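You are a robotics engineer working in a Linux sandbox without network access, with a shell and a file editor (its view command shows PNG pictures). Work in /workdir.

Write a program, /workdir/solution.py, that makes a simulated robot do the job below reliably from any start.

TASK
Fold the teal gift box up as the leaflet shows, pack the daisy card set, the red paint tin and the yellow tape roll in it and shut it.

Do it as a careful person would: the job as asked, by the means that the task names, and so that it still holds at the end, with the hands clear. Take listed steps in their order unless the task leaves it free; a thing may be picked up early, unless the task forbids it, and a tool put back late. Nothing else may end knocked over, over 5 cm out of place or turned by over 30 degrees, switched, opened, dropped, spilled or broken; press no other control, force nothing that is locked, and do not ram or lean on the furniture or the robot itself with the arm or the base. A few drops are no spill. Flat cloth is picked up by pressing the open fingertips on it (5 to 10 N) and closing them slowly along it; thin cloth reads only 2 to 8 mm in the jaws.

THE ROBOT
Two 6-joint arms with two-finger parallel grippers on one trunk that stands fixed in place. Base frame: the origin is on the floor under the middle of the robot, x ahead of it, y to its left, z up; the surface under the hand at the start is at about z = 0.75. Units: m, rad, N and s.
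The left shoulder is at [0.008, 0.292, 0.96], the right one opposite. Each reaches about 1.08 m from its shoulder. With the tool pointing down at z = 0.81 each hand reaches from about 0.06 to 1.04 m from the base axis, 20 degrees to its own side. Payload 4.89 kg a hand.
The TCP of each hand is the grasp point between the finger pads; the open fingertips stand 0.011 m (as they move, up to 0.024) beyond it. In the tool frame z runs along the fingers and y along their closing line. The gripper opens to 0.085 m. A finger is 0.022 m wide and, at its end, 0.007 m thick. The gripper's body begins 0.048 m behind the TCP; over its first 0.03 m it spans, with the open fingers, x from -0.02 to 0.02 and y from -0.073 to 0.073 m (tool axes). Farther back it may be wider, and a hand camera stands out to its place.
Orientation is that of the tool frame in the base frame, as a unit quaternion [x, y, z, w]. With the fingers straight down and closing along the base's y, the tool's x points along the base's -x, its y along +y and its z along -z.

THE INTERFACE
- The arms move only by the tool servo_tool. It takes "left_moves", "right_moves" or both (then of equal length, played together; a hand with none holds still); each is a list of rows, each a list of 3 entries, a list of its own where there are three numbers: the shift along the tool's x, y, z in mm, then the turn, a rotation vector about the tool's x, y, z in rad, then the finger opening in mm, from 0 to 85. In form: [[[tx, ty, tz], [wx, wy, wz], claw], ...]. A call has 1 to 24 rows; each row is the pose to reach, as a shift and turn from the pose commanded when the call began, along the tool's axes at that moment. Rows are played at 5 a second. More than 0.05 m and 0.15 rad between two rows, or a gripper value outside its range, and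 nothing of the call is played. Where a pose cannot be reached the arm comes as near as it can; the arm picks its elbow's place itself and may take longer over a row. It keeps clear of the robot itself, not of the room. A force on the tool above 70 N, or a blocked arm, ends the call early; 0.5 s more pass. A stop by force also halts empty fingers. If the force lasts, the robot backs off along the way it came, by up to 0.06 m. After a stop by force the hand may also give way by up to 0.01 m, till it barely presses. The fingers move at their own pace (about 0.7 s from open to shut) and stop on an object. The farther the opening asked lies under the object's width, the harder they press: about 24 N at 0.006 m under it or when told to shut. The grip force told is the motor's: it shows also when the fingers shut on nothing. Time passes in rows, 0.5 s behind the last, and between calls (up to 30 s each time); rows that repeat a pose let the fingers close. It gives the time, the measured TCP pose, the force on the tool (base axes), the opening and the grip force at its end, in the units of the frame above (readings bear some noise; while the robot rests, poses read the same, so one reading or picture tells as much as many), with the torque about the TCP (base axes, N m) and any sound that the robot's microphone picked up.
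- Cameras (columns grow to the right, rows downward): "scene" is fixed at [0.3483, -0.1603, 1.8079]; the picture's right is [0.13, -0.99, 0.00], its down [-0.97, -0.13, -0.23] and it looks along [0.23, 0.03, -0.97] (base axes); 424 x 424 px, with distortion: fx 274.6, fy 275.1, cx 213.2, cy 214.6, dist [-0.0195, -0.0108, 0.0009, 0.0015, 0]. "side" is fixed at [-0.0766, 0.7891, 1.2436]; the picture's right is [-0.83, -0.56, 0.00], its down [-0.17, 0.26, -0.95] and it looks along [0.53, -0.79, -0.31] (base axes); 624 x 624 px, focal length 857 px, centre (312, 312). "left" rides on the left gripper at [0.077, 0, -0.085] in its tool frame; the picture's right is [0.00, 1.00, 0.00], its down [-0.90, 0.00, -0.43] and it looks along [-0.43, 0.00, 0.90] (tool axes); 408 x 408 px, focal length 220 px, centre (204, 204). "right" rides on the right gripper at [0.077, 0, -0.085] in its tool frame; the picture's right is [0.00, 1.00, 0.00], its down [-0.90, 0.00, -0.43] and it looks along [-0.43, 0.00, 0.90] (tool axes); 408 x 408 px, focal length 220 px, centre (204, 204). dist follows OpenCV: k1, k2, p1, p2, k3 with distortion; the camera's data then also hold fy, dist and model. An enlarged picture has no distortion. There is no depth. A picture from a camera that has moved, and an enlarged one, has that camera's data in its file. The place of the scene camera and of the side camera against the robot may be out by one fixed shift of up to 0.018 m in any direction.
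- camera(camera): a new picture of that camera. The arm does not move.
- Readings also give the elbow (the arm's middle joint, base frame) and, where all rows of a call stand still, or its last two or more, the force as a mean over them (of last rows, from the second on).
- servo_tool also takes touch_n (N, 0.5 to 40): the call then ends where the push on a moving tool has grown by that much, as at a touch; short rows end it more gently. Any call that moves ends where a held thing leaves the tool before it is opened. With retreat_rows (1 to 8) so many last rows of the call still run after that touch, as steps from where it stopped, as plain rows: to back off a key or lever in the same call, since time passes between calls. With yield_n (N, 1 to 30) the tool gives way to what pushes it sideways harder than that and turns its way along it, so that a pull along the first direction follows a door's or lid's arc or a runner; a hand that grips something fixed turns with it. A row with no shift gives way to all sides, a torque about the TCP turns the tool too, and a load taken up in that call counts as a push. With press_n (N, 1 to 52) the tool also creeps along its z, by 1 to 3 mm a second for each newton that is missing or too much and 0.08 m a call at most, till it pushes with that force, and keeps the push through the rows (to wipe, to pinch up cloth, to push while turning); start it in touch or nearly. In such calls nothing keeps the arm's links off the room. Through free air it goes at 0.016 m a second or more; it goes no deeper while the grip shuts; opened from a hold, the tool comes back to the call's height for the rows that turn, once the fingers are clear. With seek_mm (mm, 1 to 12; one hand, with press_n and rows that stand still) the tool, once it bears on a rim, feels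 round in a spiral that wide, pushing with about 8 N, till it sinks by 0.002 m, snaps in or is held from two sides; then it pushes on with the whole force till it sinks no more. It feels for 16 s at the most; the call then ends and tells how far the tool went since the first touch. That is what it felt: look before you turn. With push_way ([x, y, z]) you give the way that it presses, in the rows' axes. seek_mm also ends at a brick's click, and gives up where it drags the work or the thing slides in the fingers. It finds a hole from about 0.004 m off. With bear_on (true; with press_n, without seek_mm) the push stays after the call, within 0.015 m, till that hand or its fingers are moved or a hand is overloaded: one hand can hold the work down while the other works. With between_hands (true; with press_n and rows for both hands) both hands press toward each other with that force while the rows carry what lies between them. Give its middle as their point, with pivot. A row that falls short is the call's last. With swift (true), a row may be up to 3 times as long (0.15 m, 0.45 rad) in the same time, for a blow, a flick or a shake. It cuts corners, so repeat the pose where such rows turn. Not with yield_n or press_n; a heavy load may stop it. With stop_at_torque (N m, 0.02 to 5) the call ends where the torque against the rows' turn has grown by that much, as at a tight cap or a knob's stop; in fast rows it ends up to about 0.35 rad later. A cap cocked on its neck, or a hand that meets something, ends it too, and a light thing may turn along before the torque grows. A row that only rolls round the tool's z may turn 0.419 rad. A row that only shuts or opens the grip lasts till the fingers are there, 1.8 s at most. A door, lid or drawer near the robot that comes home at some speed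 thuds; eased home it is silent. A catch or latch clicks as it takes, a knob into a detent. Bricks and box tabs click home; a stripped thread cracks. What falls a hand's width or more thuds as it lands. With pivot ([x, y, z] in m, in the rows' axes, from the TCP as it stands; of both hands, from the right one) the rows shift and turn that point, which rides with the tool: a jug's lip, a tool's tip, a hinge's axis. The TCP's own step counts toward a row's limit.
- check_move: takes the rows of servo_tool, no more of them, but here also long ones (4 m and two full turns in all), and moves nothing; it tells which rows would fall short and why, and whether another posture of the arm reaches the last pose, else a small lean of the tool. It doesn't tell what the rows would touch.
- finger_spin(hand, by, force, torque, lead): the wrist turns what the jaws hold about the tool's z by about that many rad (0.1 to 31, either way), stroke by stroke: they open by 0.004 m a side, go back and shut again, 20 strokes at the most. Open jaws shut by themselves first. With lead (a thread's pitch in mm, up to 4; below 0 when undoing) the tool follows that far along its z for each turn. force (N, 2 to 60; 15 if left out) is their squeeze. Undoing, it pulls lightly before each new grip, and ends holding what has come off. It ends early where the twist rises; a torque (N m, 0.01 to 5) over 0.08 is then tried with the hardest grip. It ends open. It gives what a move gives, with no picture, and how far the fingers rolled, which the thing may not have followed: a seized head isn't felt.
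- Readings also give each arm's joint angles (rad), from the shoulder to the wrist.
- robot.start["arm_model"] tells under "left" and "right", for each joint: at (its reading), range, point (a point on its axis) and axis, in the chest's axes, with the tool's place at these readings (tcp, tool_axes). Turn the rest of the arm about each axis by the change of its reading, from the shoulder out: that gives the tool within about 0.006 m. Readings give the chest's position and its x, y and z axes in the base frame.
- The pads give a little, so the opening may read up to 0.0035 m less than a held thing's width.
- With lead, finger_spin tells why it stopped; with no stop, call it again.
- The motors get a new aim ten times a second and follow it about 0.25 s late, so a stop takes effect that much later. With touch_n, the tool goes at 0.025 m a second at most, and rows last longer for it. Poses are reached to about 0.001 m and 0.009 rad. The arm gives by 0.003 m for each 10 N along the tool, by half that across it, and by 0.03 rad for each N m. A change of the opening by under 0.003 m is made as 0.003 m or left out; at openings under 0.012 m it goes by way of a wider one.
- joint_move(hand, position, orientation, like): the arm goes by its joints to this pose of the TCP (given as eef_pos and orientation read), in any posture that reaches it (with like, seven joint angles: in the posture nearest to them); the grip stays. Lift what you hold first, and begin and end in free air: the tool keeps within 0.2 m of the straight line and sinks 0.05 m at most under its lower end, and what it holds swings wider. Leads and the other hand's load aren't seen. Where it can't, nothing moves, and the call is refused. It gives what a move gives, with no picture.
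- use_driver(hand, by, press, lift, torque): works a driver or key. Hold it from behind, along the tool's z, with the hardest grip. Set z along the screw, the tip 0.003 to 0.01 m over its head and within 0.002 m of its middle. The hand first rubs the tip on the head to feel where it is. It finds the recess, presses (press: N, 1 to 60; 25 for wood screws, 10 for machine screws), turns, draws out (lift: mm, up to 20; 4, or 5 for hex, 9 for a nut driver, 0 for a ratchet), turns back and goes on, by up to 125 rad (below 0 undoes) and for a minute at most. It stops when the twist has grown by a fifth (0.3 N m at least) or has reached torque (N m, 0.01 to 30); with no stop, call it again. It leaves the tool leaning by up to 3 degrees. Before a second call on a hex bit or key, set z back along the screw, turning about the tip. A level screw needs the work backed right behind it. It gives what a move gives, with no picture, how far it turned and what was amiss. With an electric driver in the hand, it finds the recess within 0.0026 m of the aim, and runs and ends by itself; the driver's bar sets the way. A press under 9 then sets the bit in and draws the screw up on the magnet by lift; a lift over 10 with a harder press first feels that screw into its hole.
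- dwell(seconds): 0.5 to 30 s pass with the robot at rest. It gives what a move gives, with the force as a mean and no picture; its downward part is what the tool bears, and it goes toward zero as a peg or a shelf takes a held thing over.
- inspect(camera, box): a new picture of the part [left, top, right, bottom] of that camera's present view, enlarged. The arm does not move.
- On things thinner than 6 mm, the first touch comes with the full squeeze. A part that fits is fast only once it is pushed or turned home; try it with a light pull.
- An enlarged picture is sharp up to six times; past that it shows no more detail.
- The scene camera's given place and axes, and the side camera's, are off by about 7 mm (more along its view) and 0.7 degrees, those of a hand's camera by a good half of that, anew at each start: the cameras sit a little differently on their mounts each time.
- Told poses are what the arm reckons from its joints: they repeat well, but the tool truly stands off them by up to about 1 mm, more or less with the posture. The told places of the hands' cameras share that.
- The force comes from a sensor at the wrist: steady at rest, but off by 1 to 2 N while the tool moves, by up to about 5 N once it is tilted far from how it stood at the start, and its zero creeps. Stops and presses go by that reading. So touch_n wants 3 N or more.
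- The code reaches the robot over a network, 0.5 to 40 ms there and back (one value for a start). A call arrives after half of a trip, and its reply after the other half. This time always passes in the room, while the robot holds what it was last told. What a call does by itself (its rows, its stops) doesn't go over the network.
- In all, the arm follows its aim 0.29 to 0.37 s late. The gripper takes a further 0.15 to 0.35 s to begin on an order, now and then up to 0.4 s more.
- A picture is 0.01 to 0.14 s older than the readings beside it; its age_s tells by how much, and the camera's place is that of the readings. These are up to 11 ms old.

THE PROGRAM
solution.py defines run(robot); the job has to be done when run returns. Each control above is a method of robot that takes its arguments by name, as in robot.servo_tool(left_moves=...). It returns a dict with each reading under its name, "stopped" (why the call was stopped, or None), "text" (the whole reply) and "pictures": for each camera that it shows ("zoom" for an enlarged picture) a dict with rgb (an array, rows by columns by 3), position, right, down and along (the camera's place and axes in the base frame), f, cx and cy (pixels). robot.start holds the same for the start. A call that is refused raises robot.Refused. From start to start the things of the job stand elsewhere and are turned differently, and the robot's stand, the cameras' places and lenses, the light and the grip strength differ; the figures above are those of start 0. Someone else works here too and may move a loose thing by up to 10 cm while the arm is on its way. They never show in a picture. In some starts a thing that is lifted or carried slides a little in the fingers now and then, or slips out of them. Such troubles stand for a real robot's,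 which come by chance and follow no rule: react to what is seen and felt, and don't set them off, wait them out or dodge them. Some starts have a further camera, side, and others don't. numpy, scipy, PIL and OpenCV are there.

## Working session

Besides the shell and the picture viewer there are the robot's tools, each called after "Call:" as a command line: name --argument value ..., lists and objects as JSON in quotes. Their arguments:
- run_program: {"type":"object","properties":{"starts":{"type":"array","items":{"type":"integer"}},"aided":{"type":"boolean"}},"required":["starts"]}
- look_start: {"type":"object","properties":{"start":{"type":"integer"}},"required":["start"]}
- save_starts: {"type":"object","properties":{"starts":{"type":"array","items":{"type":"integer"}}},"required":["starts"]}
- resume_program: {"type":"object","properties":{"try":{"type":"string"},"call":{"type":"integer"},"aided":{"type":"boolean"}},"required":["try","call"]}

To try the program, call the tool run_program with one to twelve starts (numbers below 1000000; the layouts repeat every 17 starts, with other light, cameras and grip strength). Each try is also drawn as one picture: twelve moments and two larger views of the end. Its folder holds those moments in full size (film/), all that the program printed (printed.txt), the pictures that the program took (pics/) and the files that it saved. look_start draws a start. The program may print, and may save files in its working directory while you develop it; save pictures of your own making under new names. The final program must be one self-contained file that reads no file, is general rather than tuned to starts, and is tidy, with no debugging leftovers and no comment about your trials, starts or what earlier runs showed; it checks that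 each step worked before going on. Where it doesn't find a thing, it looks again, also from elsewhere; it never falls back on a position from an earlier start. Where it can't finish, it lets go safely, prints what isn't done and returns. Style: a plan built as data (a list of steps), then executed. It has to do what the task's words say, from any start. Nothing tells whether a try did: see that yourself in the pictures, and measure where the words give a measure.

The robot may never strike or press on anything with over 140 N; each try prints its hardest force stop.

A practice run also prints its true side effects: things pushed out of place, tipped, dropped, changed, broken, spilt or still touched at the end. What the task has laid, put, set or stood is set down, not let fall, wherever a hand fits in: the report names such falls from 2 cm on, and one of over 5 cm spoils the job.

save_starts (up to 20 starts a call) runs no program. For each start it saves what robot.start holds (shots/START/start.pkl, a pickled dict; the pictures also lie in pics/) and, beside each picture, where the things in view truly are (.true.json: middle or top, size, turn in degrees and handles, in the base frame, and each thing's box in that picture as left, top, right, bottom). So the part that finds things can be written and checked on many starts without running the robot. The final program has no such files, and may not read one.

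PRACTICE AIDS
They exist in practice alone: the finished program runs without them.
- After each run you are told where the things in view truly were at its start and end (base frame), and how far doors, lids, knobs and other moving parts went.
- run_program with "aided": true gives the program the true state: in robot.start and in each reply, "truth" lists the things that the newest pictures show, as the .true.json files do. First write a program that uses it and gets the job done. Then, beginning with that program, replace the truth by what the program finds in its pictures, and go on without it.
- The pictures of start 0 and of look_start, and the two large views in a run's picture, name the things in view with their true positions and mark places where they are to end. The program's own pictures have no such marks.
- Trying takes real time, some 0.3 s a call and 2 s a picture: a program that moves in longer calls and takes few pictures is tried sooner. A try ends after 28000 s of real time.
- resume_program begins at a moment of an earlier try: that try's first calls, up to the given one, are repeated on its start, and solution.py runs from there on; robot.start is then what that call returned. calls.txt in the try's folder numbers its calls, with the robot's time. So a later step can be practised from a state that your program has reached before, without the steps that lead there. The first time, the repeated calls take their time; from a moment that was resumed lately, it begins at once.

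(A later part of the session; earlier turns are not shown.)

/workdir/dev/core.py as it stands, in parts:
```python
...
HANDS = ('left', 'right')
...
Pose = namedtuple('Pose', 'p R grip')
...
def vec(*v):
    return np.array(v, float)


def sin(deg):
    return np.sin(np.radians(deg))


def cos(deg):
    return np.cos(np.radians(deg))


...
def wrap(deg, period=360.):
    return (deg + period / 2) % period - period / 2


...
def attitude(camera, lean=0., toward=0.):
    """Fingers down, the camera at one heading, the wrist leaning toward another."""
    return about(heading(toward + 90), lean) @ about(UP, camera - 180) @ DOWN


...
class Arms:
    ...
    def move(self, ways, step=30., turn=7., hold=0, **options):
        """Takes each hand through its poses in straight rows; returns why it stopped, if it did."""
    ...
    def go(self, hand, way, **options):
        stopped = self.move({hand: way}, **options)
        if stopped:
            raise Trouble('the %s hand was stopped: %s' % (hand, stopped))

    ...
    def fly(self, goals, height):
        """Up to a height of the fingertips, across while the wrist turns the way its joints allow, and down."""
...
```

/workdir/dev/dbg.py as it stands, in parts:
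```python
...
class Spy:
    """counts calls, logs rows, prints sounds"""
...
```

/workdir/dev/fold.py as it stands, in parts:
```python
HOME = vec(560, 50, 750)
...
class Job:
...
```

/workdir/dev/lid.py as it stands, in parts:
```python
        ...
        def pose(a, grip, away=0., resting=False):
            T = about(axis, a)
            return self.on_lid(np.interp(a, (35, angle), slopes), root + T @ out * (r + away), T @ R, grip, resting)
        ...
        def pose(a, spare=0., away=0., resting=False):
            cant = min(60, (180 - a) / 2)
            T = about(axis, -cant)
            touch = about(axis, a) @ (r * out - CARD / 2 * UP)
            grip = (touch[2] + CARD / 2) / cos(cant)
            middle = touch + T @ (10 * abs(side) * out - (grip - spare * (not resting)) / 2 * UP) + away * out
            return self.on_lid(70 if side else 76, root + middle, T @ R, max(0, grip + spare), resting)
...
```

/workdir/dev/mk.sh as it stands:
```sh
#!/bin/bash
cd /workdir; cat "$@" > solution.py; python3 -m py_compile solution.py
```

View /tmp/m.png

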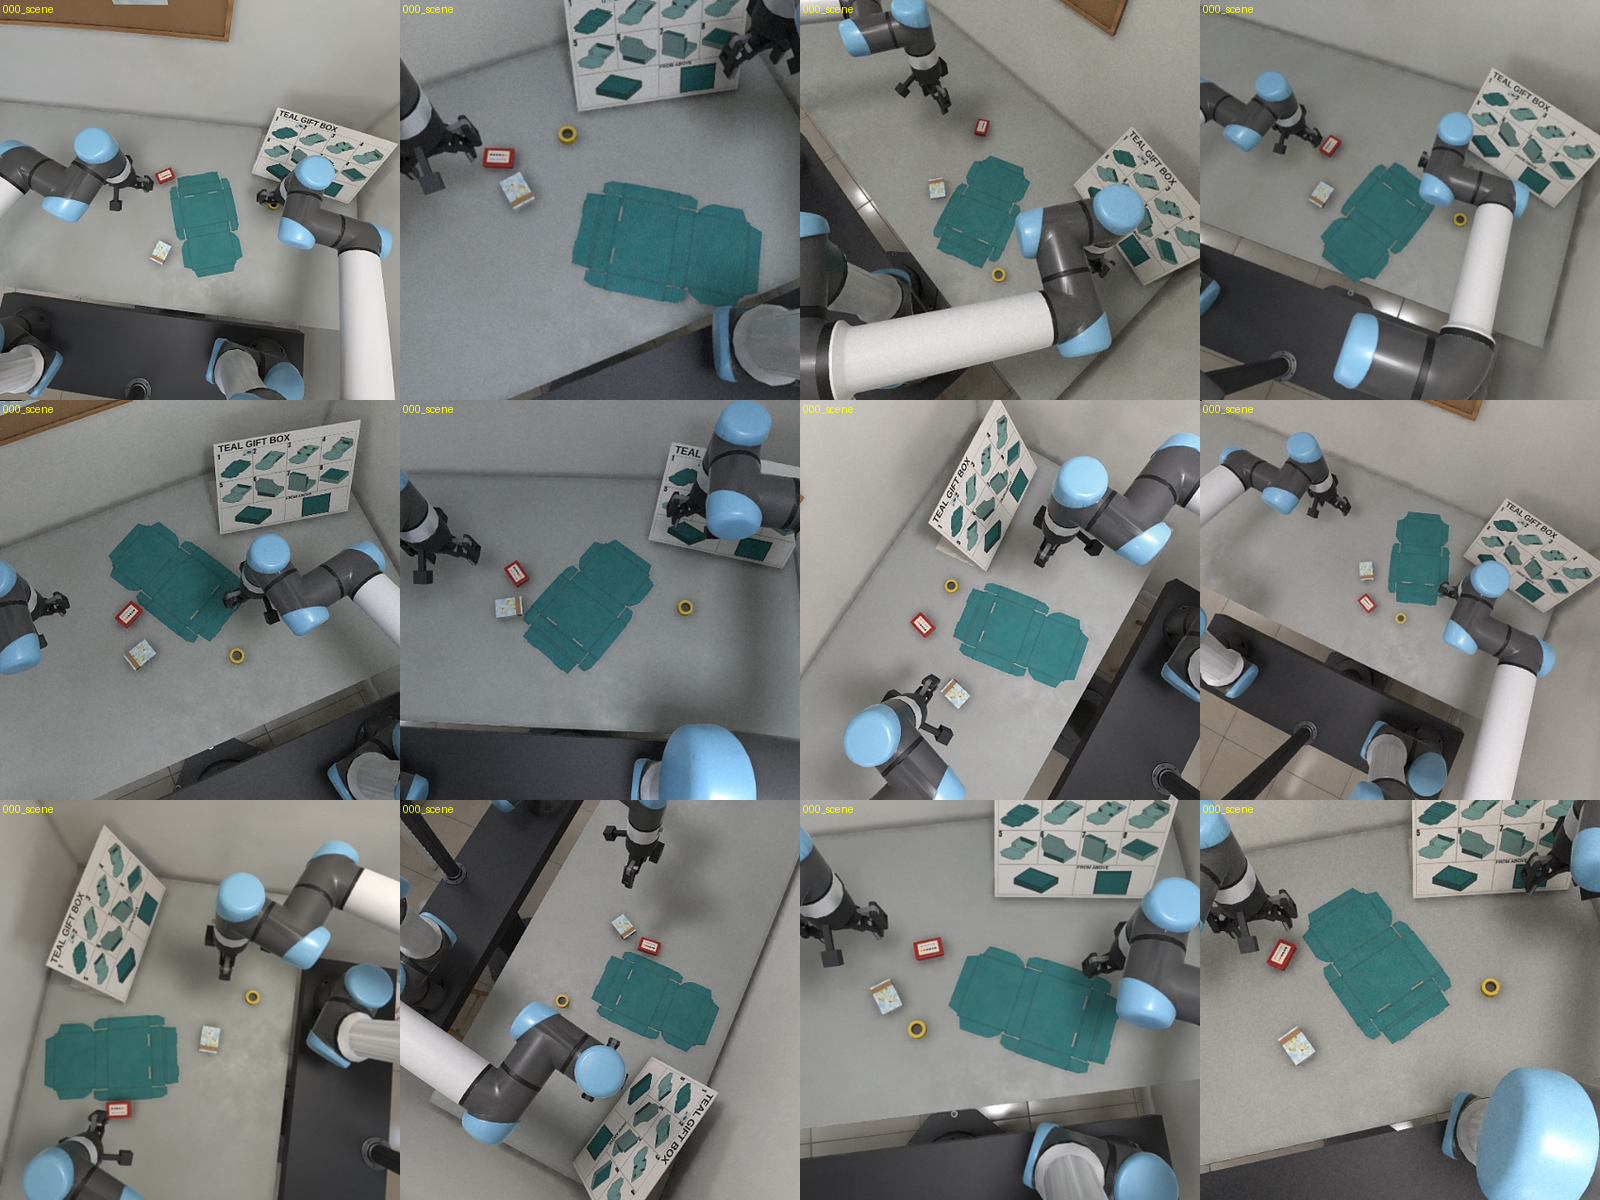

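```bash
cd /workdir && cat > dev/lay.py <<'EOF'
import json,glob,pickle,numpy as np,cv2
def truth(s):
    T={}
    for f in glob.glob(f'/workdir/shots/{s}/pics/*.true.json'):
        d=json.load(open(f))
        for t in (d if isinstance(d,list) else d['things']): T[t['name']]=t
    return T
if __name__=='__main__':
    E=pickle.load(open('dev/est.pkl','rb')); tiles=[]
    P=lambda p:(int((0.7-p[1])*220),int((1.1-p[0])*220))
    for s in range(17):
        T=truth(s); im=np.full((230,340,3),255,np.uint8)
        def rect(c,sz,yaw,col):
            a=np.radians(yaw); R=np.array([[np.cos(a),-np.sin(a)],[np.sin(a),np.cos(a)]])
            cv2.polylines(im,[np.array([P(np.array(c[:2])+R@(np.array(k)*sz[:2]/2)) for k in((1,1),(1,-1),(-1,-1),(-1,1))])],True,col,1)
        row=[]
        for n,col in(('daisy card set',(200,100,0)),('red paint tin',(0,0,255)),('yellow tape roll',(0,180,220)),('leaflet',(0,0,0))):
            if n in T: rect(T[n]['centre'],np.array(T[n]['size']),T[n]['yaw'],col); row.append(f"{n[:4]} {T[n]['centre'][:2]} {T[n]['size'] if s<3 else ''} {T[n]['yaw']:.0f}")
        c,y=E[s]; c=np.array(c[:2]); u=np.array([-np.sin(y),np.cos(y)]); rect(c+u*.056,np.array([.26,.418]),np.degrees(y),(120,120,0)); cv2.circle(im,P(c+u*.24),3,(120,120,0),-1)
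        rect((.56,.106),np.array([.26,.418]),0,(200,200,200)); rect((.6,.1),np.array([.8,1.7]),0,(220,220,220))
        cv2.putText(im,str(s),(3,15),0,.5,(0,0,0)); tiles.append(im); print(s,' | '.join(row),T['teal gift box']['size'] if 'teal gift box' in T else '')
    tiles+=[tiles[0]*0]*3
    cv2.imwrite('/tmp/m.png',np.vstack([np.hstack(tiles[i:i+4]) for i in range(0,20,4)]))
EOF
python3 dev/lay.py; cat runs/042_start9/pics/328_zoom.json | head -c 900; python3 -c "
from PIL import Image; print(Image.open('/workdir/runs/042_start9/pics/328_zoom.png').size)"
```

```text
0 dais [0.385, 0.001] [0.078, 0.055, 0.018] 161 | red  [0.7, 0.033] [0.074, 0.049, 0.02] -59 | yell [0.632, -0.427] [0.044, 0.044, 0.019] 10 | leaf [0.81, -0.554] [0.42, 0.193, 0.265] -102 [0.183, 0.138, 0.003]
1 dais [0.602, 0.002] [0.078, 0.055, 0.018] -171 | red  [0.7, 0.017] [0.074, 0.049, 0.02] 66 | yell [0.699, -0.16] [0.044, 0.044, 0.019] 113 | leaf [0.808, -0.433] [0.42, 0.193, 0.265] -102 [0.183, 0.138, 0.003]
2 dais [0.441, -0.012] [0.078, 0.055, 0.018] 61 | red  [0.741, 0.097] [0.074, 0.049, 0.02] 37 | yell [0.409, -0.402] [0.044, 0.044, 0.019] 133 | leaf [0.889, -0.552] [0.42, 0.193, 0.265] -102 [0.183, 0.138, 0.003]
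3 dais [0.457, 0.112]  169 | red  [0.636, 0.155]  167 | yell [0.534, -0.362]  26 [0.183, 0.138, 0.003]
4 dais [0.547, 0.1]  107 | red  [0.673, 0.088]  -64 | yell [0.436, -0.158]  -96 [0.183, 0.138, 0.003]
5 dais [0.512, 0.139]  -79 | red  [0.619, 0.129]  38 | yell [0.53, -0.381]  -93 | leaf [0.805, -0.498]  -101 [0.183, 0.138, 0.003]
6 dais [0.575, 0.126]  -11 | red  [0.782, 0.001]  166 | yell [0.773, -0.157]  -66 | leaf [0.822, -0.456]  -84 [0.183, 0.138, 0.003]
7 dais [0.589, 0.074]  -150 | red  [0.463, 0.009]  65 | yell [0.466, -0.146]  21 [0.183, 0.138, 0.003]
8 dais [0.43, -0.248]  90 | red  [0.669, 0.002]  12 | yell [0.315, -0.401]  11 [0.183, 0.138, 0.003]
9 dais [0.406, -0.076]  -8 | red  [0.681, 0.016]  17 | yell [0.62, -0.418]  82 | leaf [0.84, -0.6]  -101 [0.183, 0.138, 0.003]
10 dais [0.547, 0.098]  -27 | red  [0.66, 0.072]  7 | yell [0.475, -0.239]  15 | leaf [0.878, -0.499]  -102 [0.183, 0.138, 0.003]
11 dais [0.527, 0.064]  21 | red  [0.643, -0.051]  -84 | yell [0.434, -0.007]  119 [0.183, 0.138, 0.003]
12 dais [0.401, 0.045]  25 | red  [0.642, 0.051]  -36 | yell [0.447, -0.442]  108 | leaf [0.802, -0.533]  -98 [0.183, 0.138, 0.003]
13 dais [0.385, 0.015]  -100 | red  [0.419, -0.151]  -31 | yell [0.641, -0.32]  -123 [0.183, 0.138, 0.003]
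14 dais [0.566, 0.042]  34 | red  [0.715, 0.036]  153 | yell [0.616, -0.395]  -61 [0.183, 0.138, 0.003]
15 dais [0.403, 0.013]  44 | red  [0.688, 0.096]  -144 | yell [0.398, -0.135]  91 [0.183, 0.138, 0.003]
16 dais [0.31, -0.058]  67 | red  [0.565, 0.074]  65 | yell [0.414, -0.316]  158 | leaf [0.811, -0.533]  -105 [0.183, 0.138, 0.003]
{"position": [0.1519, 0.4761, 1.1406], "right": [-0.907, -0.4212, 0.0], "down": [-0.131, 0.282, -0.9504], "along": [0.4003, -0.862, -0.3109], "f": 1428.4, "cx": 721.1, "cy": -18.5, "age_s": 0.022}(624, 624)
```

View /tmp/m.png

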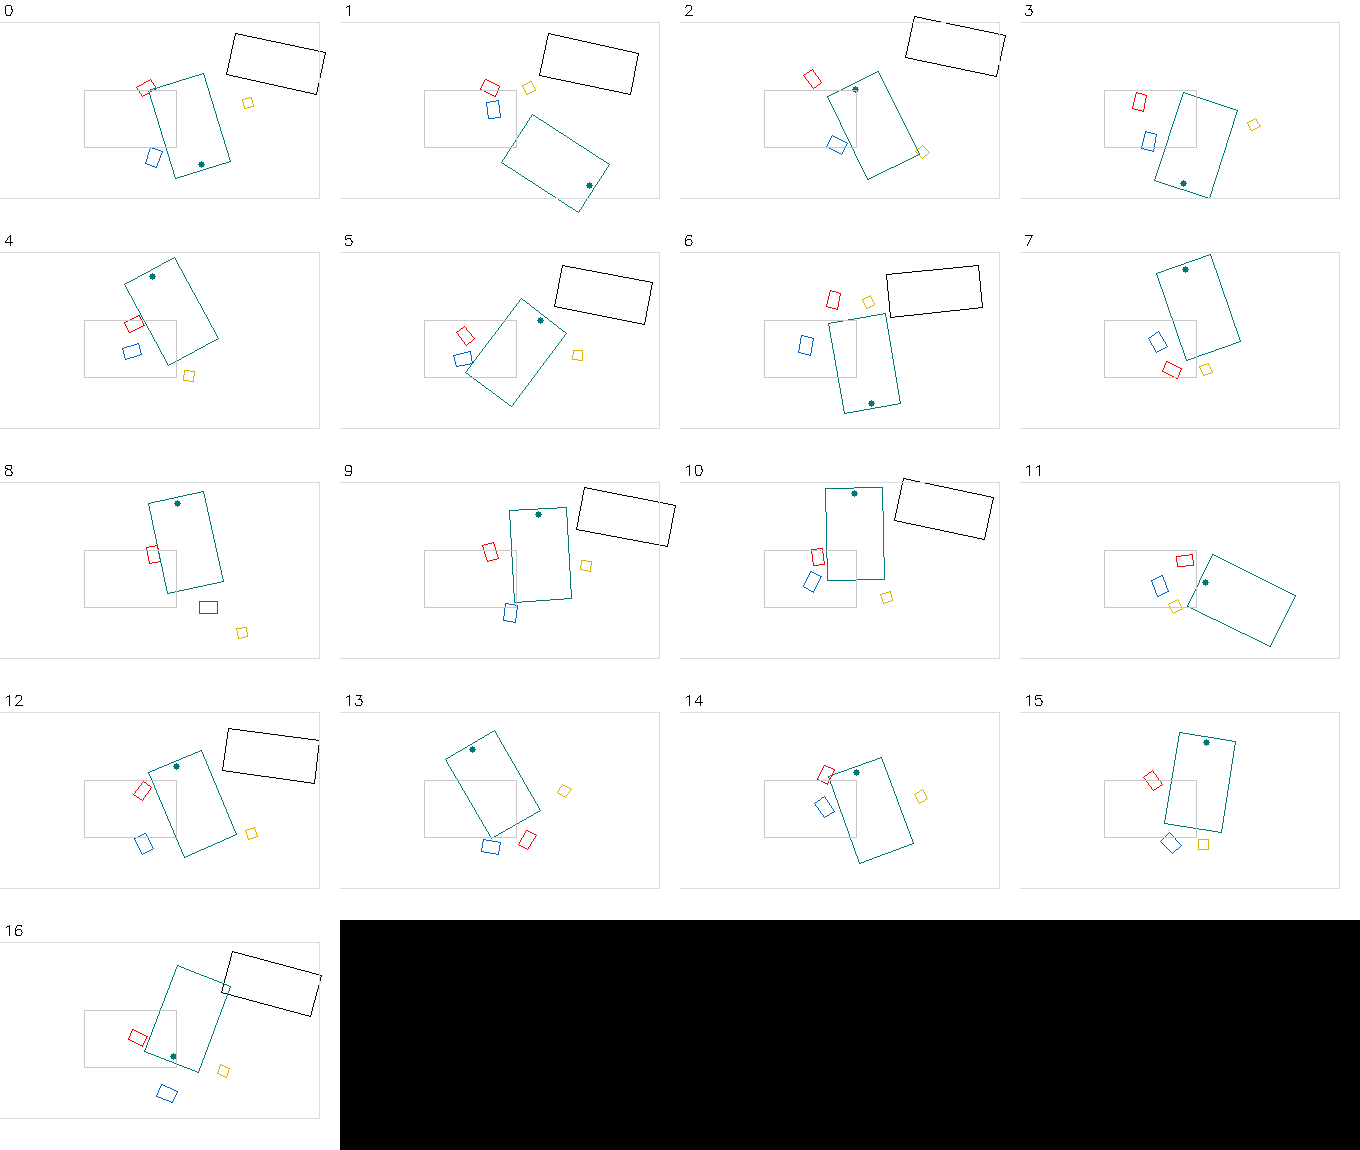

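```bash
cd /workdir
cat > dev/e27.py <<'EOF'

def run(robot):
    spy = Spy(robot); J = Job(spy); A = J.arms; data = []
    def shot(cam, tag):
        n = robot.start['pictures'][cam]['rgb'].shape
        r = spy.inspect(camera=cam, box=[0, 0, n[1], n[0]])
        data.append(dict(tag=tag, cam=cam, pic=r['pictures']['zoom'], truth=r.get('truth'), pose={h: tuple(A.pose(h)) for h in HANDS}))
    A.fly({'left': Pose(vec(600, 150, 1200), attitude(90), 85), 'right': Pose(vec(600, -330, 1200), attitude(270), 85)}, 1100)
    A.move({h: A.aim[h] for h in HANDS})
    for c in ('left', 'right', 'scene'): shot(c, 'survey')
    T = {t['name']: t for d in data for t in d['truth']}
    for name in ('daisy card set', 'red paint tin', 'yellow tape roll'):
        p = np.array(T[name]['centre']) * 1000
        hand = 'left' if np.hypot(p[0], p[1] - 292) < 850 else 'right'
        if hand == 'right': A.fly({'left': Pose(vec(520, 380, 1000), attitude(180), 85)}, 900)
        A.fly({hand: Pose(p + vec(6, -5, 140), attitude(180 + wrap(T[name]['yaw'] + 4, 180)), 85)}, 900)
        A.go(hand, A.aim[hand]); shot(hand, name)
    pickle.dump(data, open('data.pkl', 'wb'))
EOF
dev/mk.sh dev/core.py dev/dbg.py dev/fold.py dev/lid.py dev/e27.py
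```

```text
(no output)
```

Call:
run_program --starts '[18,23,25,33,46,55]' --aided true

```text
start 18: the program ran to its end; ended at 19 s after 14 calls; force stops 0; side effects: none; picture: runs/043_start18/film.png
truly, at the start (base frame, m): teal gift box middle [0.388, -0.232, 0.751], turned 147.0 degrees; daisy card set middle [0.602, 0.001, 0.759], turned -171.0 degrees; teal gift box inside top [0.387, -0.233, 0.753], turned 147.0 degrees; red paint tin middle [0.7, 0.017, 0.76], turned 66.0 degrees; yellow tape roll middle [0.699, -0.16, 0.759], turned 113.0 degrees; leaflet middle [0.808, -0.433, 0.883], turned -102.0 degrees; teal gift box left back ear middle [0.434, -0.365, 0.751], turned to 0.0 degrees (shut 90.0, open 0.0); teal gift box left side middle [0.481, -0.292, 0.751], turned to 0.0 degrees (shut 90.0, open 0.0); teal gift box left lid wing middle [0.379, -0.433, 0.751], turned to 0.0 degrees (shut 90.0, open 0.0); teal gift box left front ear middle [0.529, -0.216, 0.751], turned to 0.0 degrees (shut 90.0, open 0.0); teal gift box back wall middle [0.34, -0.306, 0.751], turned to -0.0 degrees (shut 90.0, open 0.0); teal gift box lid middle [0.296, -0.376, 0.751], turned to 0.0 degrees (shut 90.0, open 0.0); teal gift box inner wall middle [0.46, -0.12, 0.751], turned to 0.0 degrees (shut 90.0, open 0.0); teal gift box lid flap middle [0.253, -0.442, 0.751], turned to 0.0 degrees (shut 90.0, open 0.0); teal gift box front wall middle [0.436, -0.158, 0.751], turned to -0.0 degrees (shut 90.0, open 0.0); teal gift box wall top middle [0.448, -0.139, 0.751], turned to -0.0 degrees (shut 90.0, open 0.0)
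truly, at the end (base frame, m): teal gift box middle [0.388, -0.232, 0.751], turned 147.0 degrees; daisy card set middle [0.602, 0.001, 0.759], turned -171.0 degrees; teal gift box inside top [0.387, -0.233, 0.753], turned 147.0 degrees; red paint tin middle [0.7, 0.017, 0.76], turned 66.0 degrees; yellow tape roll middle [0.699, -0.16, 0.759], turned 113.0 degrees; teal gift box left front ear middle [0.529, -0.216, 0.751], turned to 0.0 degrees (shut 90.0, open 0.0); teal gift box inner wall middle [0.46, -0.12, 0.751], turned to 0.0 degrees (shut 90.0, open 0.0); leaflet middle [0.808, -0.433, 0.883], turned -102.0 degrees; teal gift box left side middle [0.481, -0.292, 0.751], turned to 0.0 degrees (shut 90.0, open 0.0); teal gift box wall top middle [0.448, -0.139, 0.751], turned to -0.0 degrees (shut 90.0, open 0.0); teal gift box front wall middle [0.436, -0.158, 0.751], turned to -0.0 degrees (shut 90.0, open 0.0); teal gift box left back ear middle [0.434, -0.365, 0.751], turned to 0.0 degrees (shut 90.0, open 0.0); teal gift box right front ear middle [0.343, -0.097, 0.751], turned to 0.0 degrees (shut 90.0, open 0.0); teal gift box back wall middle [0.34, -0.306, 0.751], turned to -0.0 degrees (shut 90.0, open 0.0); teal gift box right side middle [0.295, -0.172, 0.751], turned to 0.0 degrees (shut 90.0, open 0.0); teal gift box left lid wing middle [0.379, -0.433, 0.751], turned to 0.0 degrees (shut 90.0, open 0.0)
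truly, parts that move: teal gift box left back ear turns from 90 (shut) to 0 (open) degrees: 0 at the start, 0 to 0 on the way, 0 at the end; teal gift box left side turns from 90 (shut) to 0 (open) degrees: 0 at the start, 0 to 0 on the way, 0 at the end; teal gift box left lid wing turns from 90 (shut) to 0 (open) degrees: 0 at the start, 0 to 0 on the way, 0 at the end; teal gift box left front ear turns from 90 (shut) to 0 (open) degrees: 0 at the start, 0 to 0 on the way, 0 at the end; teal gift box back wall turns from 90 (shut) to 0 (open) degrees: -0 at the start, -0 to -0 on the way, -0 at the end; teal gift box lid turns from 90 (shut) to 0 (open) degrees: 0 at the start, 0 to 0 on the way, 0 at the end; teal gift box inner wall turns from 90 (shut) to 0 (open) degrees: 0 at the start, 0 to 0 on the way, 0 at the end; teal gift box lid flap turns from 90 (shut) to 0 (open) degrees: 0 at the start, 0 to 0 on the way, 0 at the end

start 23: the program ran to its end; ended at 23 s after 15 calls; force stops 0; side effects: none; picture: runs/043_start23/film.png
truly, at the start (base frame, m): teal gift box middle [0.548, -0.13, 0.751], turned 100.0 degrees; daisy card set middle [0.575, 0.126, 0.759], turned -11.0 degrees; teal gift box inside top [0.547, -0.13, 0.753], turned 100.0 degrees; red paint tin middle [0.782, 0.001, 0.76], turned 166.0 degrees; yellow tape roll middle [0.773, -0.157, 0.759], turned -66.0 degrees; teal gift box left side middle [0.567, -0.239, 0.751], turned to 0.0 degrees (shut 90.0, open 0.0); teal gift box left front ear middle [0.655, -0.223, 0.751], turned to 0.0 degrees (shut 90.0, open 0.0); leaflet middle [0.822, -0.456, 0.883], turned -84.0 degrees; teal gift box left back ear middle [0.481, -0.254, 0.751], turned to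 0.0 degrees (shut 90.0, open 0.0); teal gift box right side middle [0.529, -0.021, 0.751], turned to 0.0 degrees (shut 90.0, open 0.0); teal gift box right front ear middle [0.617, -0.006, 0.751], turned to 0.0 degrees (shut 90.0, open 0.0); teal gift box right back ear middle [0.443, -0.036, 0.751], turned to 0.0 degrees (shut 90.0, open 0.0); teal gift box front wall middle [0.635, -0.114, 0.751], turned to -0.0 degrees (shut 90.0, open 0.0); teal gift box wall top middle [0.657, -0.11, 0.751], turned to -0.0 degrees (shut 90.0, open 0.0); teal gift box left lid wing middle [0.395, -0.259, 0.751], turned to 0.0 degrees (shut 90.0, open 0.0); teal gift box inner wall middle [0.679, -0.107, 0.751], turned to 0.0 degrees (shut 90.0, open 0.0)
truly, at the end (base frame, m): teal gift box middle [0.548, -0.13, 0.751], turned 100.0 degrees; daisy card set middle [0.575, 0.126, 0.759], turned -11.0 degrees; teal gift box inside top [0.547, -0.13, 0.753], turned 100.0 degrees; red paint tin middle [0.782, 0.001, 0.76], turned 166.0 degrees; yellow tape roll middle [0.773, -0.157, 0.759], turned -66.0 degrees; teal gift box inner wall middle [0.679, -0.107, 0.751], turned to 0.0 degrees (shut 90.0, open 0.0); teal gift box wall top middle [0.657, -0.11, 0.751], turned to -0.0 degrees (shut 90.0, open 0.0); teal gift box left front ear middle [0.655, -0.223, 0.751], turned to 0.0 degrees (shut 90.0, open 0.0); teal gift box front wall middle [0.635, -0.114, 0.751], turned to -0.0 degrees (shut 90.0, open 0.0); teal gift box left side middle [0.567, -0.239, 0.751], turned to 0.0 degrees (shut 90.0, open 0.0); teal gift box right front ear middle [0.617, -0.006, 0.751], turned to 0.0 degrees (shut 90.0, open 0.0); leaflet middle [0.822, -0.456, 0.883], turned -84.0 degrees; teal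 gift box right side middle [0.529, -0.021, 0.751], turned to 0.0 degrees (shut 90.0, open 0.0); teal gift box left back ear middle [0.481, -0.254, 0.751], turned to 0.0 degrees (shut 90.0, open 0.0); teal gift box back wall middle [0.461, -0.145, 0.751], turned to -0.0 degrees (shut 90.0, open 0.0); teal gift box right back ear middle [0.443, -0.036, 0.751], turned to 0.0 degrees (shut 90.0, open 0.0)
truly, parts that move: teal gift box left side turns from 90 (shut) to 0 (open) degrees: 0 at the start, 0 to 0 on the way, 0 at the end; teal gift box left front ear turns from 90 (shut) to 0 (open) degrees: 0 at the start, 0 to 0 on the way, 0 at the end; teal gift box left back ear turns from 90 (shut) to 0 (open) degrees: 0 at the start, 0 to 0 on the way, 0 at the end; teal gift box right side turns from 90 (shut) to 0 (open) degrees: 0 at the start, 0 to 0 on the way, 0 at the end; teal gift box right front ear turns from 90 (shut) to 0 (open) degrees: 0 at the start, 0 to 0 on the way, 0 at the end; teal gift box right back ear turns from 90 (shut) to 0 (open) degrees: 0 at the start, 0 to 0 on the way, 0 at the end; teal gift box front wall turns from 90 (shut) to 0 (open) degrees: -0 at the start, -0 to -0 on the way, -0 at the end; teal gift box wall top turns from 90 (shut) to 0 (open) degrees: -0 at the start, -0 to -0 on the way, -0 at the end
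   [1] TEXT head pan, tilt: [-0.124, 0.859]
   [2] TEXT head pan, tilt: [-0.124, 0.859]
   [6] TEXT head pan, tilt: [-0.124, 0.859]
   [7] TEXT head pan, tilt: [-0.124, 0.859]
   [9] TEXT head pan, tilt: [-0.124, 0.859]
   [10] TEXT head pan, tilt: [-0.124, 0.859]
   [12] TEXT head pan, tilt: [-0.124, 0.859]
   [13] TEXT head pan, tilt: [-0.124, 0.859]
   [14] TEXT head pan, tilt: [-0.124, 0.859]

start 25: the program ran to its end; ended at 19 s after 14 calls; force stops 0; side effects: none; picture: runs/043_start25/film.png
truly, at the start (base frame, m): teal gift box middle [0.67, -0.156, 0.751], turned -78.0 degrees; daisy card set middle [0.43, -0.248, 0.759], turned 90.0 degrees; teal gift box inside top [0.671, -0.155, 0.753], turned -78.0 degrees; red paint tin middle [0.669, 0.002, 0.76], turned 12.0 degrees; yellow tape roll middle [0.315, -0.401, 0.759], turned 11.0 degrees; leaflet middle [0.782, -0.545, 0.883], turned -98.0 degrees; teal gift box left front ear middle [0.559, -0.067, 0.751], turned to 0.0 degrees (shut 90.0, open 0.0); teal gift box left side middle [0.646, -0.047, 0.751], turned to 0.0 degrees (shut 90.0, open 0.0); teal gift box left back ear middle [0.732, -0.029, 0.751], turned to 0.0 degrees (shut 90.0, open 0.0); teal gift box right front ear middle [0.606, -0.282, 0.751], turned to 0.0 degrees (shut 90.0, open 0.0); teal gift box front wall middle [0.583, -0.174, 0.751], turned to -0.0 degrees (shut 90.0, open 0.0); teal gift box wall top middle [0.562, -0.179, 0.751], turned to -0.0 degrees (shut 90.0, open 0.0); teal gift box inner wall middle [0.54, -0.184, 0.751], turned to 0.0 degrees (shut 90.0, open 0.0); teal gift box right side middle [0.693, -0.264, 0.751], turned to 0.0 degrees (shut 90.0, open 0.0); teal gift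 box left lid wing middle [0.818, -0.02, 0.751], turned to 0.0 degrees (shut 90.0, open 0.0); teal gift box back wall middle [0.756, -0.137, 0.751], turned to -0.0 degrees (shut 90.0, open 0.0)
truly, at the end (base frame, m): teal gift box middle [0.67, -0.156, 0.751], turned -78.0 degrees; daisy card set middle [0.43, -0.248, 0.759], turned 90.0 degrees; teal gift box inside top [0.671, -0.155, 0.753], turned -78.0 degrees; red paint tin middle [0.669, 0.002, 0.76], turned 12.0 degrees; yellow tape roll middle [0.315, -0.401, 0.759], turned 11.0 degrees; teal gift box right front ear middle [0.606, -0.282, 0.751], turned to 0.0 degrees (shut 90.0, open 0.0); teal gift box inner wall middle [0.54, -0.184, 0.751], turned to 0.0 degrees (shut 90.0, open 0.0); teal gift box wall top middle [0.562, -0.179, 0.751], turned to -0.0 degrees (shut 90.0, open 0.0); teal gift box front wall middle [0.583, -0.174, 0.751], turned to -0.0 degrees (shut 90.0, open 0.0); teal gift box right side middle [0.693, -0.264, 0.751], turned to 0.0 degrees (shut 90.0, open 0.0); teal gift box left front ear middle [0.559, -0.067, 0.751], turned to 0.0 degrees (shut 90.0, open 0.0)
truly, parts that move: teal gift box left front ear turns from 90 (shut) to 0 (open) degrees: 0 at the start, 0 to 0 on the way, 0 at the end; teal gift box left side turns from 90 (shut) to 0 (open) degrees: 0 at the start, 0 to 0 on the way, 0 at the end; teal gift box left back ear turns from 90 (shut) to 0 (open) degrees: 0 at the start, 0 to 0 on the way, 0 at the end; teal gift box right front ear turns from 90 (shut) to 0 (open) degrees: 0 at the start, 0 to 0 on the way, 0 at the end; teal gift box front wall turns from 90 (shut) to 0 (open) degrees: -0 at the start, -0 to -0 on the way, -0 at the end; teal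 gift box wall top turns from 90 (shut) to 0 (open) degrees: -0 at the start, -0 to -0 on the way, -0 at the end; teal gift box inner wall turns from 90 (shut) to 0 (open) degrees: 0 at the start, 0 to 0 on the way, 0 at the end; teal gift box right side turns from 90 (shut) to 0 (open) degrees: 0 at the start, 0 to 0 on the way, 0 at the end

start 33: the program ran to its end; ended at 19 s after 14 calls; force stops 0; side effects: none; picture: runs/043_start33/film.png
truly, at the start (base frame, m): teal gift box middle [0.702, -0.174, 0.752], turned 69.0 degrees; daisy card set middle [0.31, -0.058, 0.759], turned 67.0 degrees; teal gift box inside top [0.7, -0.173, 0.753], turned 69.0 degrees; red paint tin middle [0.565, 0.074, 0.76], turned 65.0 degrees; yellow tape roll middle [0.414, -0.316, 0.759], turned 158.0 degrees; teal gift box right lid wing middle [0.575, -0.018, 0.752], turned to 0.0 degrees (shut 90.0, open 0.0); teal gift box right back ear middle [0.659, -0.04, 0.752], turned to 0.0 degrees (shut 90.0, open 0.0); teal gift box lid middle [0.541, -0.113, 0.752], turned to 0.0 degrees (shut 90.0, open 0.0); teal gift box right side middle [0.741, -0.07, 0.752], turned to -0.0 degrees (shut 90.0, open 0.0); teal gift box lid flap middle [0.468, -0.086, 0.752], turned to 0.0 degrees (shut 90.0, open 0.0); teal gift box back wall middle [0.619, -0.142, 0.752], turned to -0.0 degrees (shut 90.0, open 0.0); teal gift box left back ear middle [0.581, -0.246, 0.752], turned to 0.0 degrees (shut 90.0, open 0.0); teal gift box left lid wing middle [0.503, -0.207, 0.752], turned to 0.0 degrees (shut 90.0, open 0.0); teal gift box left side middle [0.663, -0.277, 0.752], turned to -0.0 degrees (shut 90.0, open 0.0); teal gift box right front ear middle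 [0.824, -0.102, 0.752], turned to -0.0 degrees (shut 90.0, open 0.0); teal gift box left front ear middle [0.746, -0.308, 0.752], turned to 0.0 degrees (shut 90.0, open 0.0)
truly, at the end (base frame, m): teal gift box middle [0.702, -0.174, 0.752], turned 69.0 degrees; daisy card set middle [0.31, -0.058, 0.759], turned 67.0 degrees; teal gift box inside top [0.7, -0.173, 0.753], turned 69.0 degrees; red paint tin middle [0.565, 0.074, 0.76], turned 65.0 degrees; yellow tape roll middle [0.414, -0.316, 0.759], turned 158.0 degrees; teal gift box left lid wing middle [0.503, -0.207, 0.752], turned to 0.0 degrees (shut 90.0, open 0.0); teal gift box left back ear middle [0.581, -0.246, 0.752], turned to 0.0 degrees (shut 90.0, open 0.0); teal gift box lid flap middle [0.468, -0.086, 0.752], turned to 0.0 degrees (shut 90.0, open 0.0); teal gift box lid middle [0.541, -0.113, 0.752], turned to 0.0 degrees (shut 90.0, open 0.0); teal gift box left side middle [0.663, -0.277, 0.752], turned to -0.0 degrees (shut 90.0, open 0.0); teal gift box back wall middle [0.619, -0.142, 0.752], turned to -0.0 degrees (shut 90.0, open 0.0); teal gift box left front ear middle [0.746, -0.308, 0.752], turned to 0.0 degrees (shut 90.0, open 0.0); teal gift box right lid wing middle [0.575, -0.018, 0.752], turned to 0.0 degrees (shut 90.0, open 0.0); teal gift box right back ear middle [0.659, -0.04, 0.752], turned to 0.0 degrees (shut 90.0, open 0.0); teal gift box front wall middle [0.784, -0.205, 0.752], turned to -0.0 degrees (shut 90.0, open 0.0); teal gift box wall top middle [0.805, -0.212, 0.752], turned to 0.0 degrees (shut 90.0, open 0.0)
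truly, parts that move: teal gift box right lid wing turns from 90 (shut) to 0 (open) degrees: 0 at the start, 0 to 0 on the way, 0 at the end; teal gift box right back ear turns from 90 (shut) to 0 (open) degrees: 0 at the start, 0 to 0 on the way, 0 at the end; teal gift box lid turns from 90 (shut) to 0 (open) degrees: 0 at the start, 0 to 0 on the way, 0 at the end; teal gift box right side turns from 90 (shut) to 0 (open) degrees: -0 at the start, -0 to -0 on the way, -0 at the end; teal gift box lid flap turns from 90 (shut) to 0 (open) degrees: 0 at the start, 0 to 0 on the way, 0 at the end; teal gift box back wall turns from 90 (shut) to 0 (open) degrees: -0 at the start, -0 to -0 on the way, -0 at the end; teal gift box left back ear turns from 90 (shut) to 0 (open) degrees: 0 at the start, 0 to 0 on the way, 0 at the end; teal gift box left lid wing turns from 90 (shut) to 0 (open) degrees: 0 at the start, 0 to 0 on the way, 0 at the end

start 46: the program ran to its end; ended at 23 s after 15 calls; force stops 0; side effects: none; picture: runs/043_start46/film.png
truly, at the start (base frame, m): teal gift box middle [0.532, -0.197, 0.751], turned -67.0 degrees; daisy card set middle [0.401, 0.045, 0.759], turned 25.0 degrees; teal gift box inside top [0.533, -0.196, 0.753], turned -67.0 degrees; red paint tin middle [0.642, 0.051, 0.76], turned -36.0 degrees; yellow tape roll middle [0.447, -0.442, 0.759], turned 108.0 degrees; teal gift box right front ear middle [0.493, -0.334, 0.751], turned to 0.0 degrees (shut 90.0, open 0.0); teal gift box left lid wing middle [0.652, -0.036, 0.751], turned to 0.0 degrees (shut 90.0, open 0.0); teal gift box left back ear middle [0.569, -0.061, 0.751], turned to 0.0 degrees (shut 90.0, open 0.0); teal gift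 box right side middle [0.575, -0.299, 0.751], turned to 0.0 degrees (shut 90.0, open 0.0); teal gift box inner wall middle [0.41, -0.249, 0.751], turned to 0.0 degrees (shut 90.0, open 0.0); teal gift box wall top middle [0.43, -0.24, 0.751], turned to -0.0 degrees (shut 90.0, open 0.0); teal gift box front wall middle [0.45, -0.232, 0.751], turned to -0.0 degrees (shut 90.0, open 0.0); teal gift box left side middle [0.488, -0.095, 0.751], turned to 0.0 degrees (shut 90.0, open 0.0); teal gift box lid middle [0.689, -0.13, 0.751], turned to 0.0 degrees (shut 90.0, open 0.0); teal gift box back wall middle [0.613, -0.162, 0.751], turned to -0.0 degrees (shut 90.0, open 0.0); teal gift box right back ear middle [0.655, -0.264, 0.751], turned to 0.0 degrees (shut 90.0, open 0.0)
truly, at the end (base frame, m): teal gift box middle [0.532, -0.197, 0.751], turned -67.0 degrees; daisy card set middle [0.401, 0.045, 0.759], turned 25.0 degrees; teal gift box inside top [0.533, -0.196, 0.753], turned -67.0 degrees; red paint tin middle [0.642, 0.051, 0.76], turned -36.0 degrees; yellow tape roll middle [0.447, -0.442, 0.759], turned 108.0 degrees; teal gift box right front ear middle [0.493, -0.334, 0.751], turned to 0.0 degrees (shut 90.0, open 0.0); teal gift box right side middle [0.575, -0.299, 0.751], turned to 0.0 degrees (shut 90.0, open 0.0); teal gift box inner wall middle [0.41, -0.249, 0.751], turned to 0.0 degrees (shut 90.0, open 0.0); teal gift box wall top middle [0.43, -0.24, 0.751], turned to -0.0 degrees (shut 90.0, open 0.0); teal gift box front wall middle [0.45, -0.232, 0.751], turned to -0.0 degrees (shut 90.0, open 0.0); teal gift box right back ear middle [0.655, -0.264, 0.751], turned to 0.0 degrees (shut 90.0, open 0.0); teal gift box left front ear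 middle [0.406, -0.13, 0.751], turned to 0.0 degrees (shut 90.0, open 0.0); leaflet middle [0.802, -0.533, 0.883], turned -98.0 degrees; teal gift box back wall middle [0.613, -0.162, 0.751], turned to -0.0 degrees (shut 90.0, open 0.0); teal gift box left side middle [0.488, -0.095, 0.751], turned to 0.0 degrees (shut 90.0, open 0.0); teal gift box right lid wing middle [0.731, -0.222, 0.751], turned to 0.0 degrees (shut 90.0, open 0.0)
truly, parts that move: teal gift box right front ear turns from 90 (shut) to 0 (open) degrees: 0 at the start, 0 to 0 on the way, 0 at the end; teal gift box left lid wing turns from 90 (shut) to 0 (open) degrees: 0 at the start, 0 to 0 on the way, 0 at the end; teal gift box left back ear turns from 90 (shut) to 0 (open) degrees: 0 at the start, 0 to 0 on the way, 0 at the end; teal gift box right side turns from 90 (shut) to 0 (open) degrees: 0 at the start, 0 to 0 on the way, 0 at the end; teal gift box inner wall turns from 90 (shut) to 0 (open) degrees: 0 at the start, 0 to 0 on the way, 0 at the end; teal gift box wall top turns from 90 (shut) to 0 (open) degrees: -0 at the start, -0 to -0 on the way, -0 at the end; teal gift box front wall turns from 90 (shut) to 0 (open) degrees: -0 at the start, -0 to -0 on the way, -0 at the end; teal gift box left side turns from 90 (shut) to 0 (open) degrees: 0 at the start, 0 to 0 on the way, 0 at the end

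start 55: the program ran to its end; ended at 18 s after 14 calls; force stops 0; side effects: none; picture: runs/043_start55/film.png
truly, at the start (base frame, m): teal gift box middle [0.68, -0.107, 0.751], turned -61.0 degrees; daisy card set middle [0.547, 0.1, 0.759], turned 107.0 degrees; teal gift box inside top [0.681, -0.106, 0.753], turned -61.0 degrees; red paint tin middle [0.673, 0.088, 0.76], turned -64.0 degrees; yellow tape roll middle [0.436, -0.158, 0.759], turned -96.0 degrees; teal gift box right front ear middle [0.654, -0.246, 0.751], turned to 0.0 degrees (shut 90.0, open 0.0); teal gift box inner wall middle [0.563, -0.17, 0.751], turned to 0.0 degrees (shut 90.0, open 0.0); teal gift box wall top middle [0.583, -0.16, 0.751], turned to -0.0 degrees (shut 90.0, open 0.0); teal gift box right side middle [0.733, -0.204, 0.751], turned to 0.0 degrees (shut 90.0, open 0.0); teal gift box front wall middle [0.602, -0.149, 0.751], turned to -0.0 degrees (shut 90.0, open 0.0); leaflet middle [0.864, -0.492, 0.883], turned -101.0 degrees; teal gift box left back ear middle [0.704, 0.032, 0.751], turned to 0.0 degrees (shut 90.0, open 0.0); teal gift box left side middle [0.627, -0.009, 0.751], turned to 0.0 degrees (shut 90.0, open 0.0); teal gift box left lid wing middle [0.784, 0.065, 0.751], turned to 0.0 degrees (shut 90.0, open 0.0); teal gift box right back ear middle [0.809, -0.162, 0.751], turned to 0.0 degrees (shut 90.0, open 0.0); teal gift box left front ear middle [0.549, -0.052, 0.751], turned to 0.0 degrees (shut 90.0, open 0.0)
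truly, at the end (base frame, m): teal gift box middle [0.68, -0.107, 0.751], turned -61.0 degrees; daisy card set middle [0.547, 0.1, 0.759], turned 107.0 degrees; teal gift box inside top [0.681, -0.106, 0.753], turned -61.0 degrees; red paint tin middle [0.673, 0.088, 0.76], turned -64.0 degrees; yellow tape roll middle [0.436, -0.158, 0.759], turned -96.0 degrees; teal gift box inner wall middle [0.563, -0.17, 0.751], turned to 0.0 degrees (shut 90.0, open 0.0); teal gift box wall top middle [0.583, -0.16, 0.751], turned to -0.0 degrees (shut 90.0, open 0.0); teal gift box left front ear middle [0.549, -0.052, 0.751], turned to 0.0 degrees (shut 90.0, open 0.0); teal gift box front wall middle [0.602, -0.149, 0.751], turned to -0.0 degrees (shut 90.0, open 0.0); teal gift box right front ear middle [0.654, -0.246, 0.751], turned to 0.0 degrees (shut 90.0, open 0.0); teal gift box left side middle [0.627, -0.009, 0.751], turned to 0.0 degrees (shut 90.0, open 0.0); teal gift box right side middle [0.733, -0.204, 0.751], turned to 0.0 degrees (shut 90.0, open 0.0); teal gift box left back ear middle [0.704, 0.032, 0.751], turned to 0.0 degrees (shut 90.0, open 0.0); teal gift box back wall middle [0.757, -0.064, 0.751], turned to -0.0 degrees (shut 90.0, open 0.0); teal gift box right back ear middle [0.809, -0.162, 0.751], turned to 0.0 degrees (shut 90.0, open 0.0); teal gift box left lid wing middle [0.784, 0.065, 0.751], turned to 0.0 degrees (shut 90.0, open 0.0)
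truly, parts that move: teal gift box right front ear turns from 90 (shut) to 0 (open) degrees: 0 at the start, 0 to 0 on the way, 0 at the end; teal gift box inner wall turns from 90 (shut) to 0 (open) degrees: 0 at the start, 0 to 0 on the way, 0 at the end; teal gift box wall top turns from 90 (shut) to 0 (open) degrees: -0 at the start, -0 to -0 on the way, -0 at the end; teal gift box right side turns from 90 (shut) to 0 (open) degrees: 0 at the start, 0 to 0 on the way, 0 at the end; teal gift box front wall turns from 90 (shut) to 0 (open) degrees: -0 at the start, -0 to -0 on the way, -0 at the end; teal gift box left back ear turns from 90 (shut) to 0 (open) degrees: 0 at the start, 0 to 0 on the way, 0 at the end; teal gift box left side turns from 90 (shut) to 0 (open) degrees: 0 at the start, 0 to 0 on the way, 0 at the end; teal gift box left lid wing turns from 90 (shut) to 0 (open) degrees: 0 at the start, 0 to 0 on the way, 0 at the end
```

```bash
cd /workdir; ls runs | tail -6; python3 - <<'EOF'
import pickle,glob,numpy as np,cv2
rows=[]
for f in sorted(glob.glob('/workdir/runs/043*/data.pkl')):
    D=pickle.load(open(f,'rb')); rows.append(np.hstack([cv2.resize(d['pic']['rgb'],(272,272),interpolation=cv2.INTER_AREA) for d in D]))
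    print(f,[(d['pic']['rgb'].shape[0],round(d['pic']['f']),d['pic']['cx'],d['pic']['cy']) for d in D[:3]], list(D[0]['pic'].keys()))
cv2.imwrite('/tmp/m.png',np.vstack(rows)[:,:,::-1])
EOF
```

```text
043_start18
043_start23
043_start25
043_start33
043_start46
043_start55
/workdir/runs/043_start18/data.pkl [(408, 220, 204.0, 204.0), (408, 220, 204.0, 204.0), (424, 442, 213.7, 215.0)] ['position', 'right', 'down', 'along', 'f', 'cx', 'cy', 'age_s', 'rgb']
/workdir/runs/043_start23/data.pkl [(408, 220, 204.0, 204.0), (408, 220, 204.0, 204.0), (424, 190, 216.1, 217.0)] ['position', 'right', 'down', 'along', 'f', 'cx', 'cy', 'age_s', 'rgb']
/workdir/runs/043_start25/data.pkl [(408, 220, 204.0, 204.0), (408, 220, 204.0, 204.0), (424, 356, 214.0, 215.0)] ['position', 'right', 'down', 'along', 'f', 'cx', 'cy', 'age_s', 'rgb']
/workdir/runs/043_start33/data.pkl [(408, 220, 204.0, 204.0), (408, 220, 204.0, 204.0), (424, 253, 214.5, 215.5)] ['position', 'right', 'down', 'along', 'f', 'cx', 'cy', 'age_s', 'rgb']
/workdir/runs/043_start46/data.pkl [(408, 220, 204.0, 204.0), (408, 220, 204.0, 204.0), (424, 279, 214.3, 215.4)] ['position', 'right', 'down', 'along', 'f', 'cx', 'cy', 'age_s', 'rgb']
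/workdir/runs/043_start55/data.pkl [(408, 220, 204.0, 204.0), (408, 220, 204.0, 204.0), (424, 355, 214.0, 215.0)] ['position', 'right', 'down', 'along', 'f', 'cx', 'cy', 'age_s', 'rgb']
```

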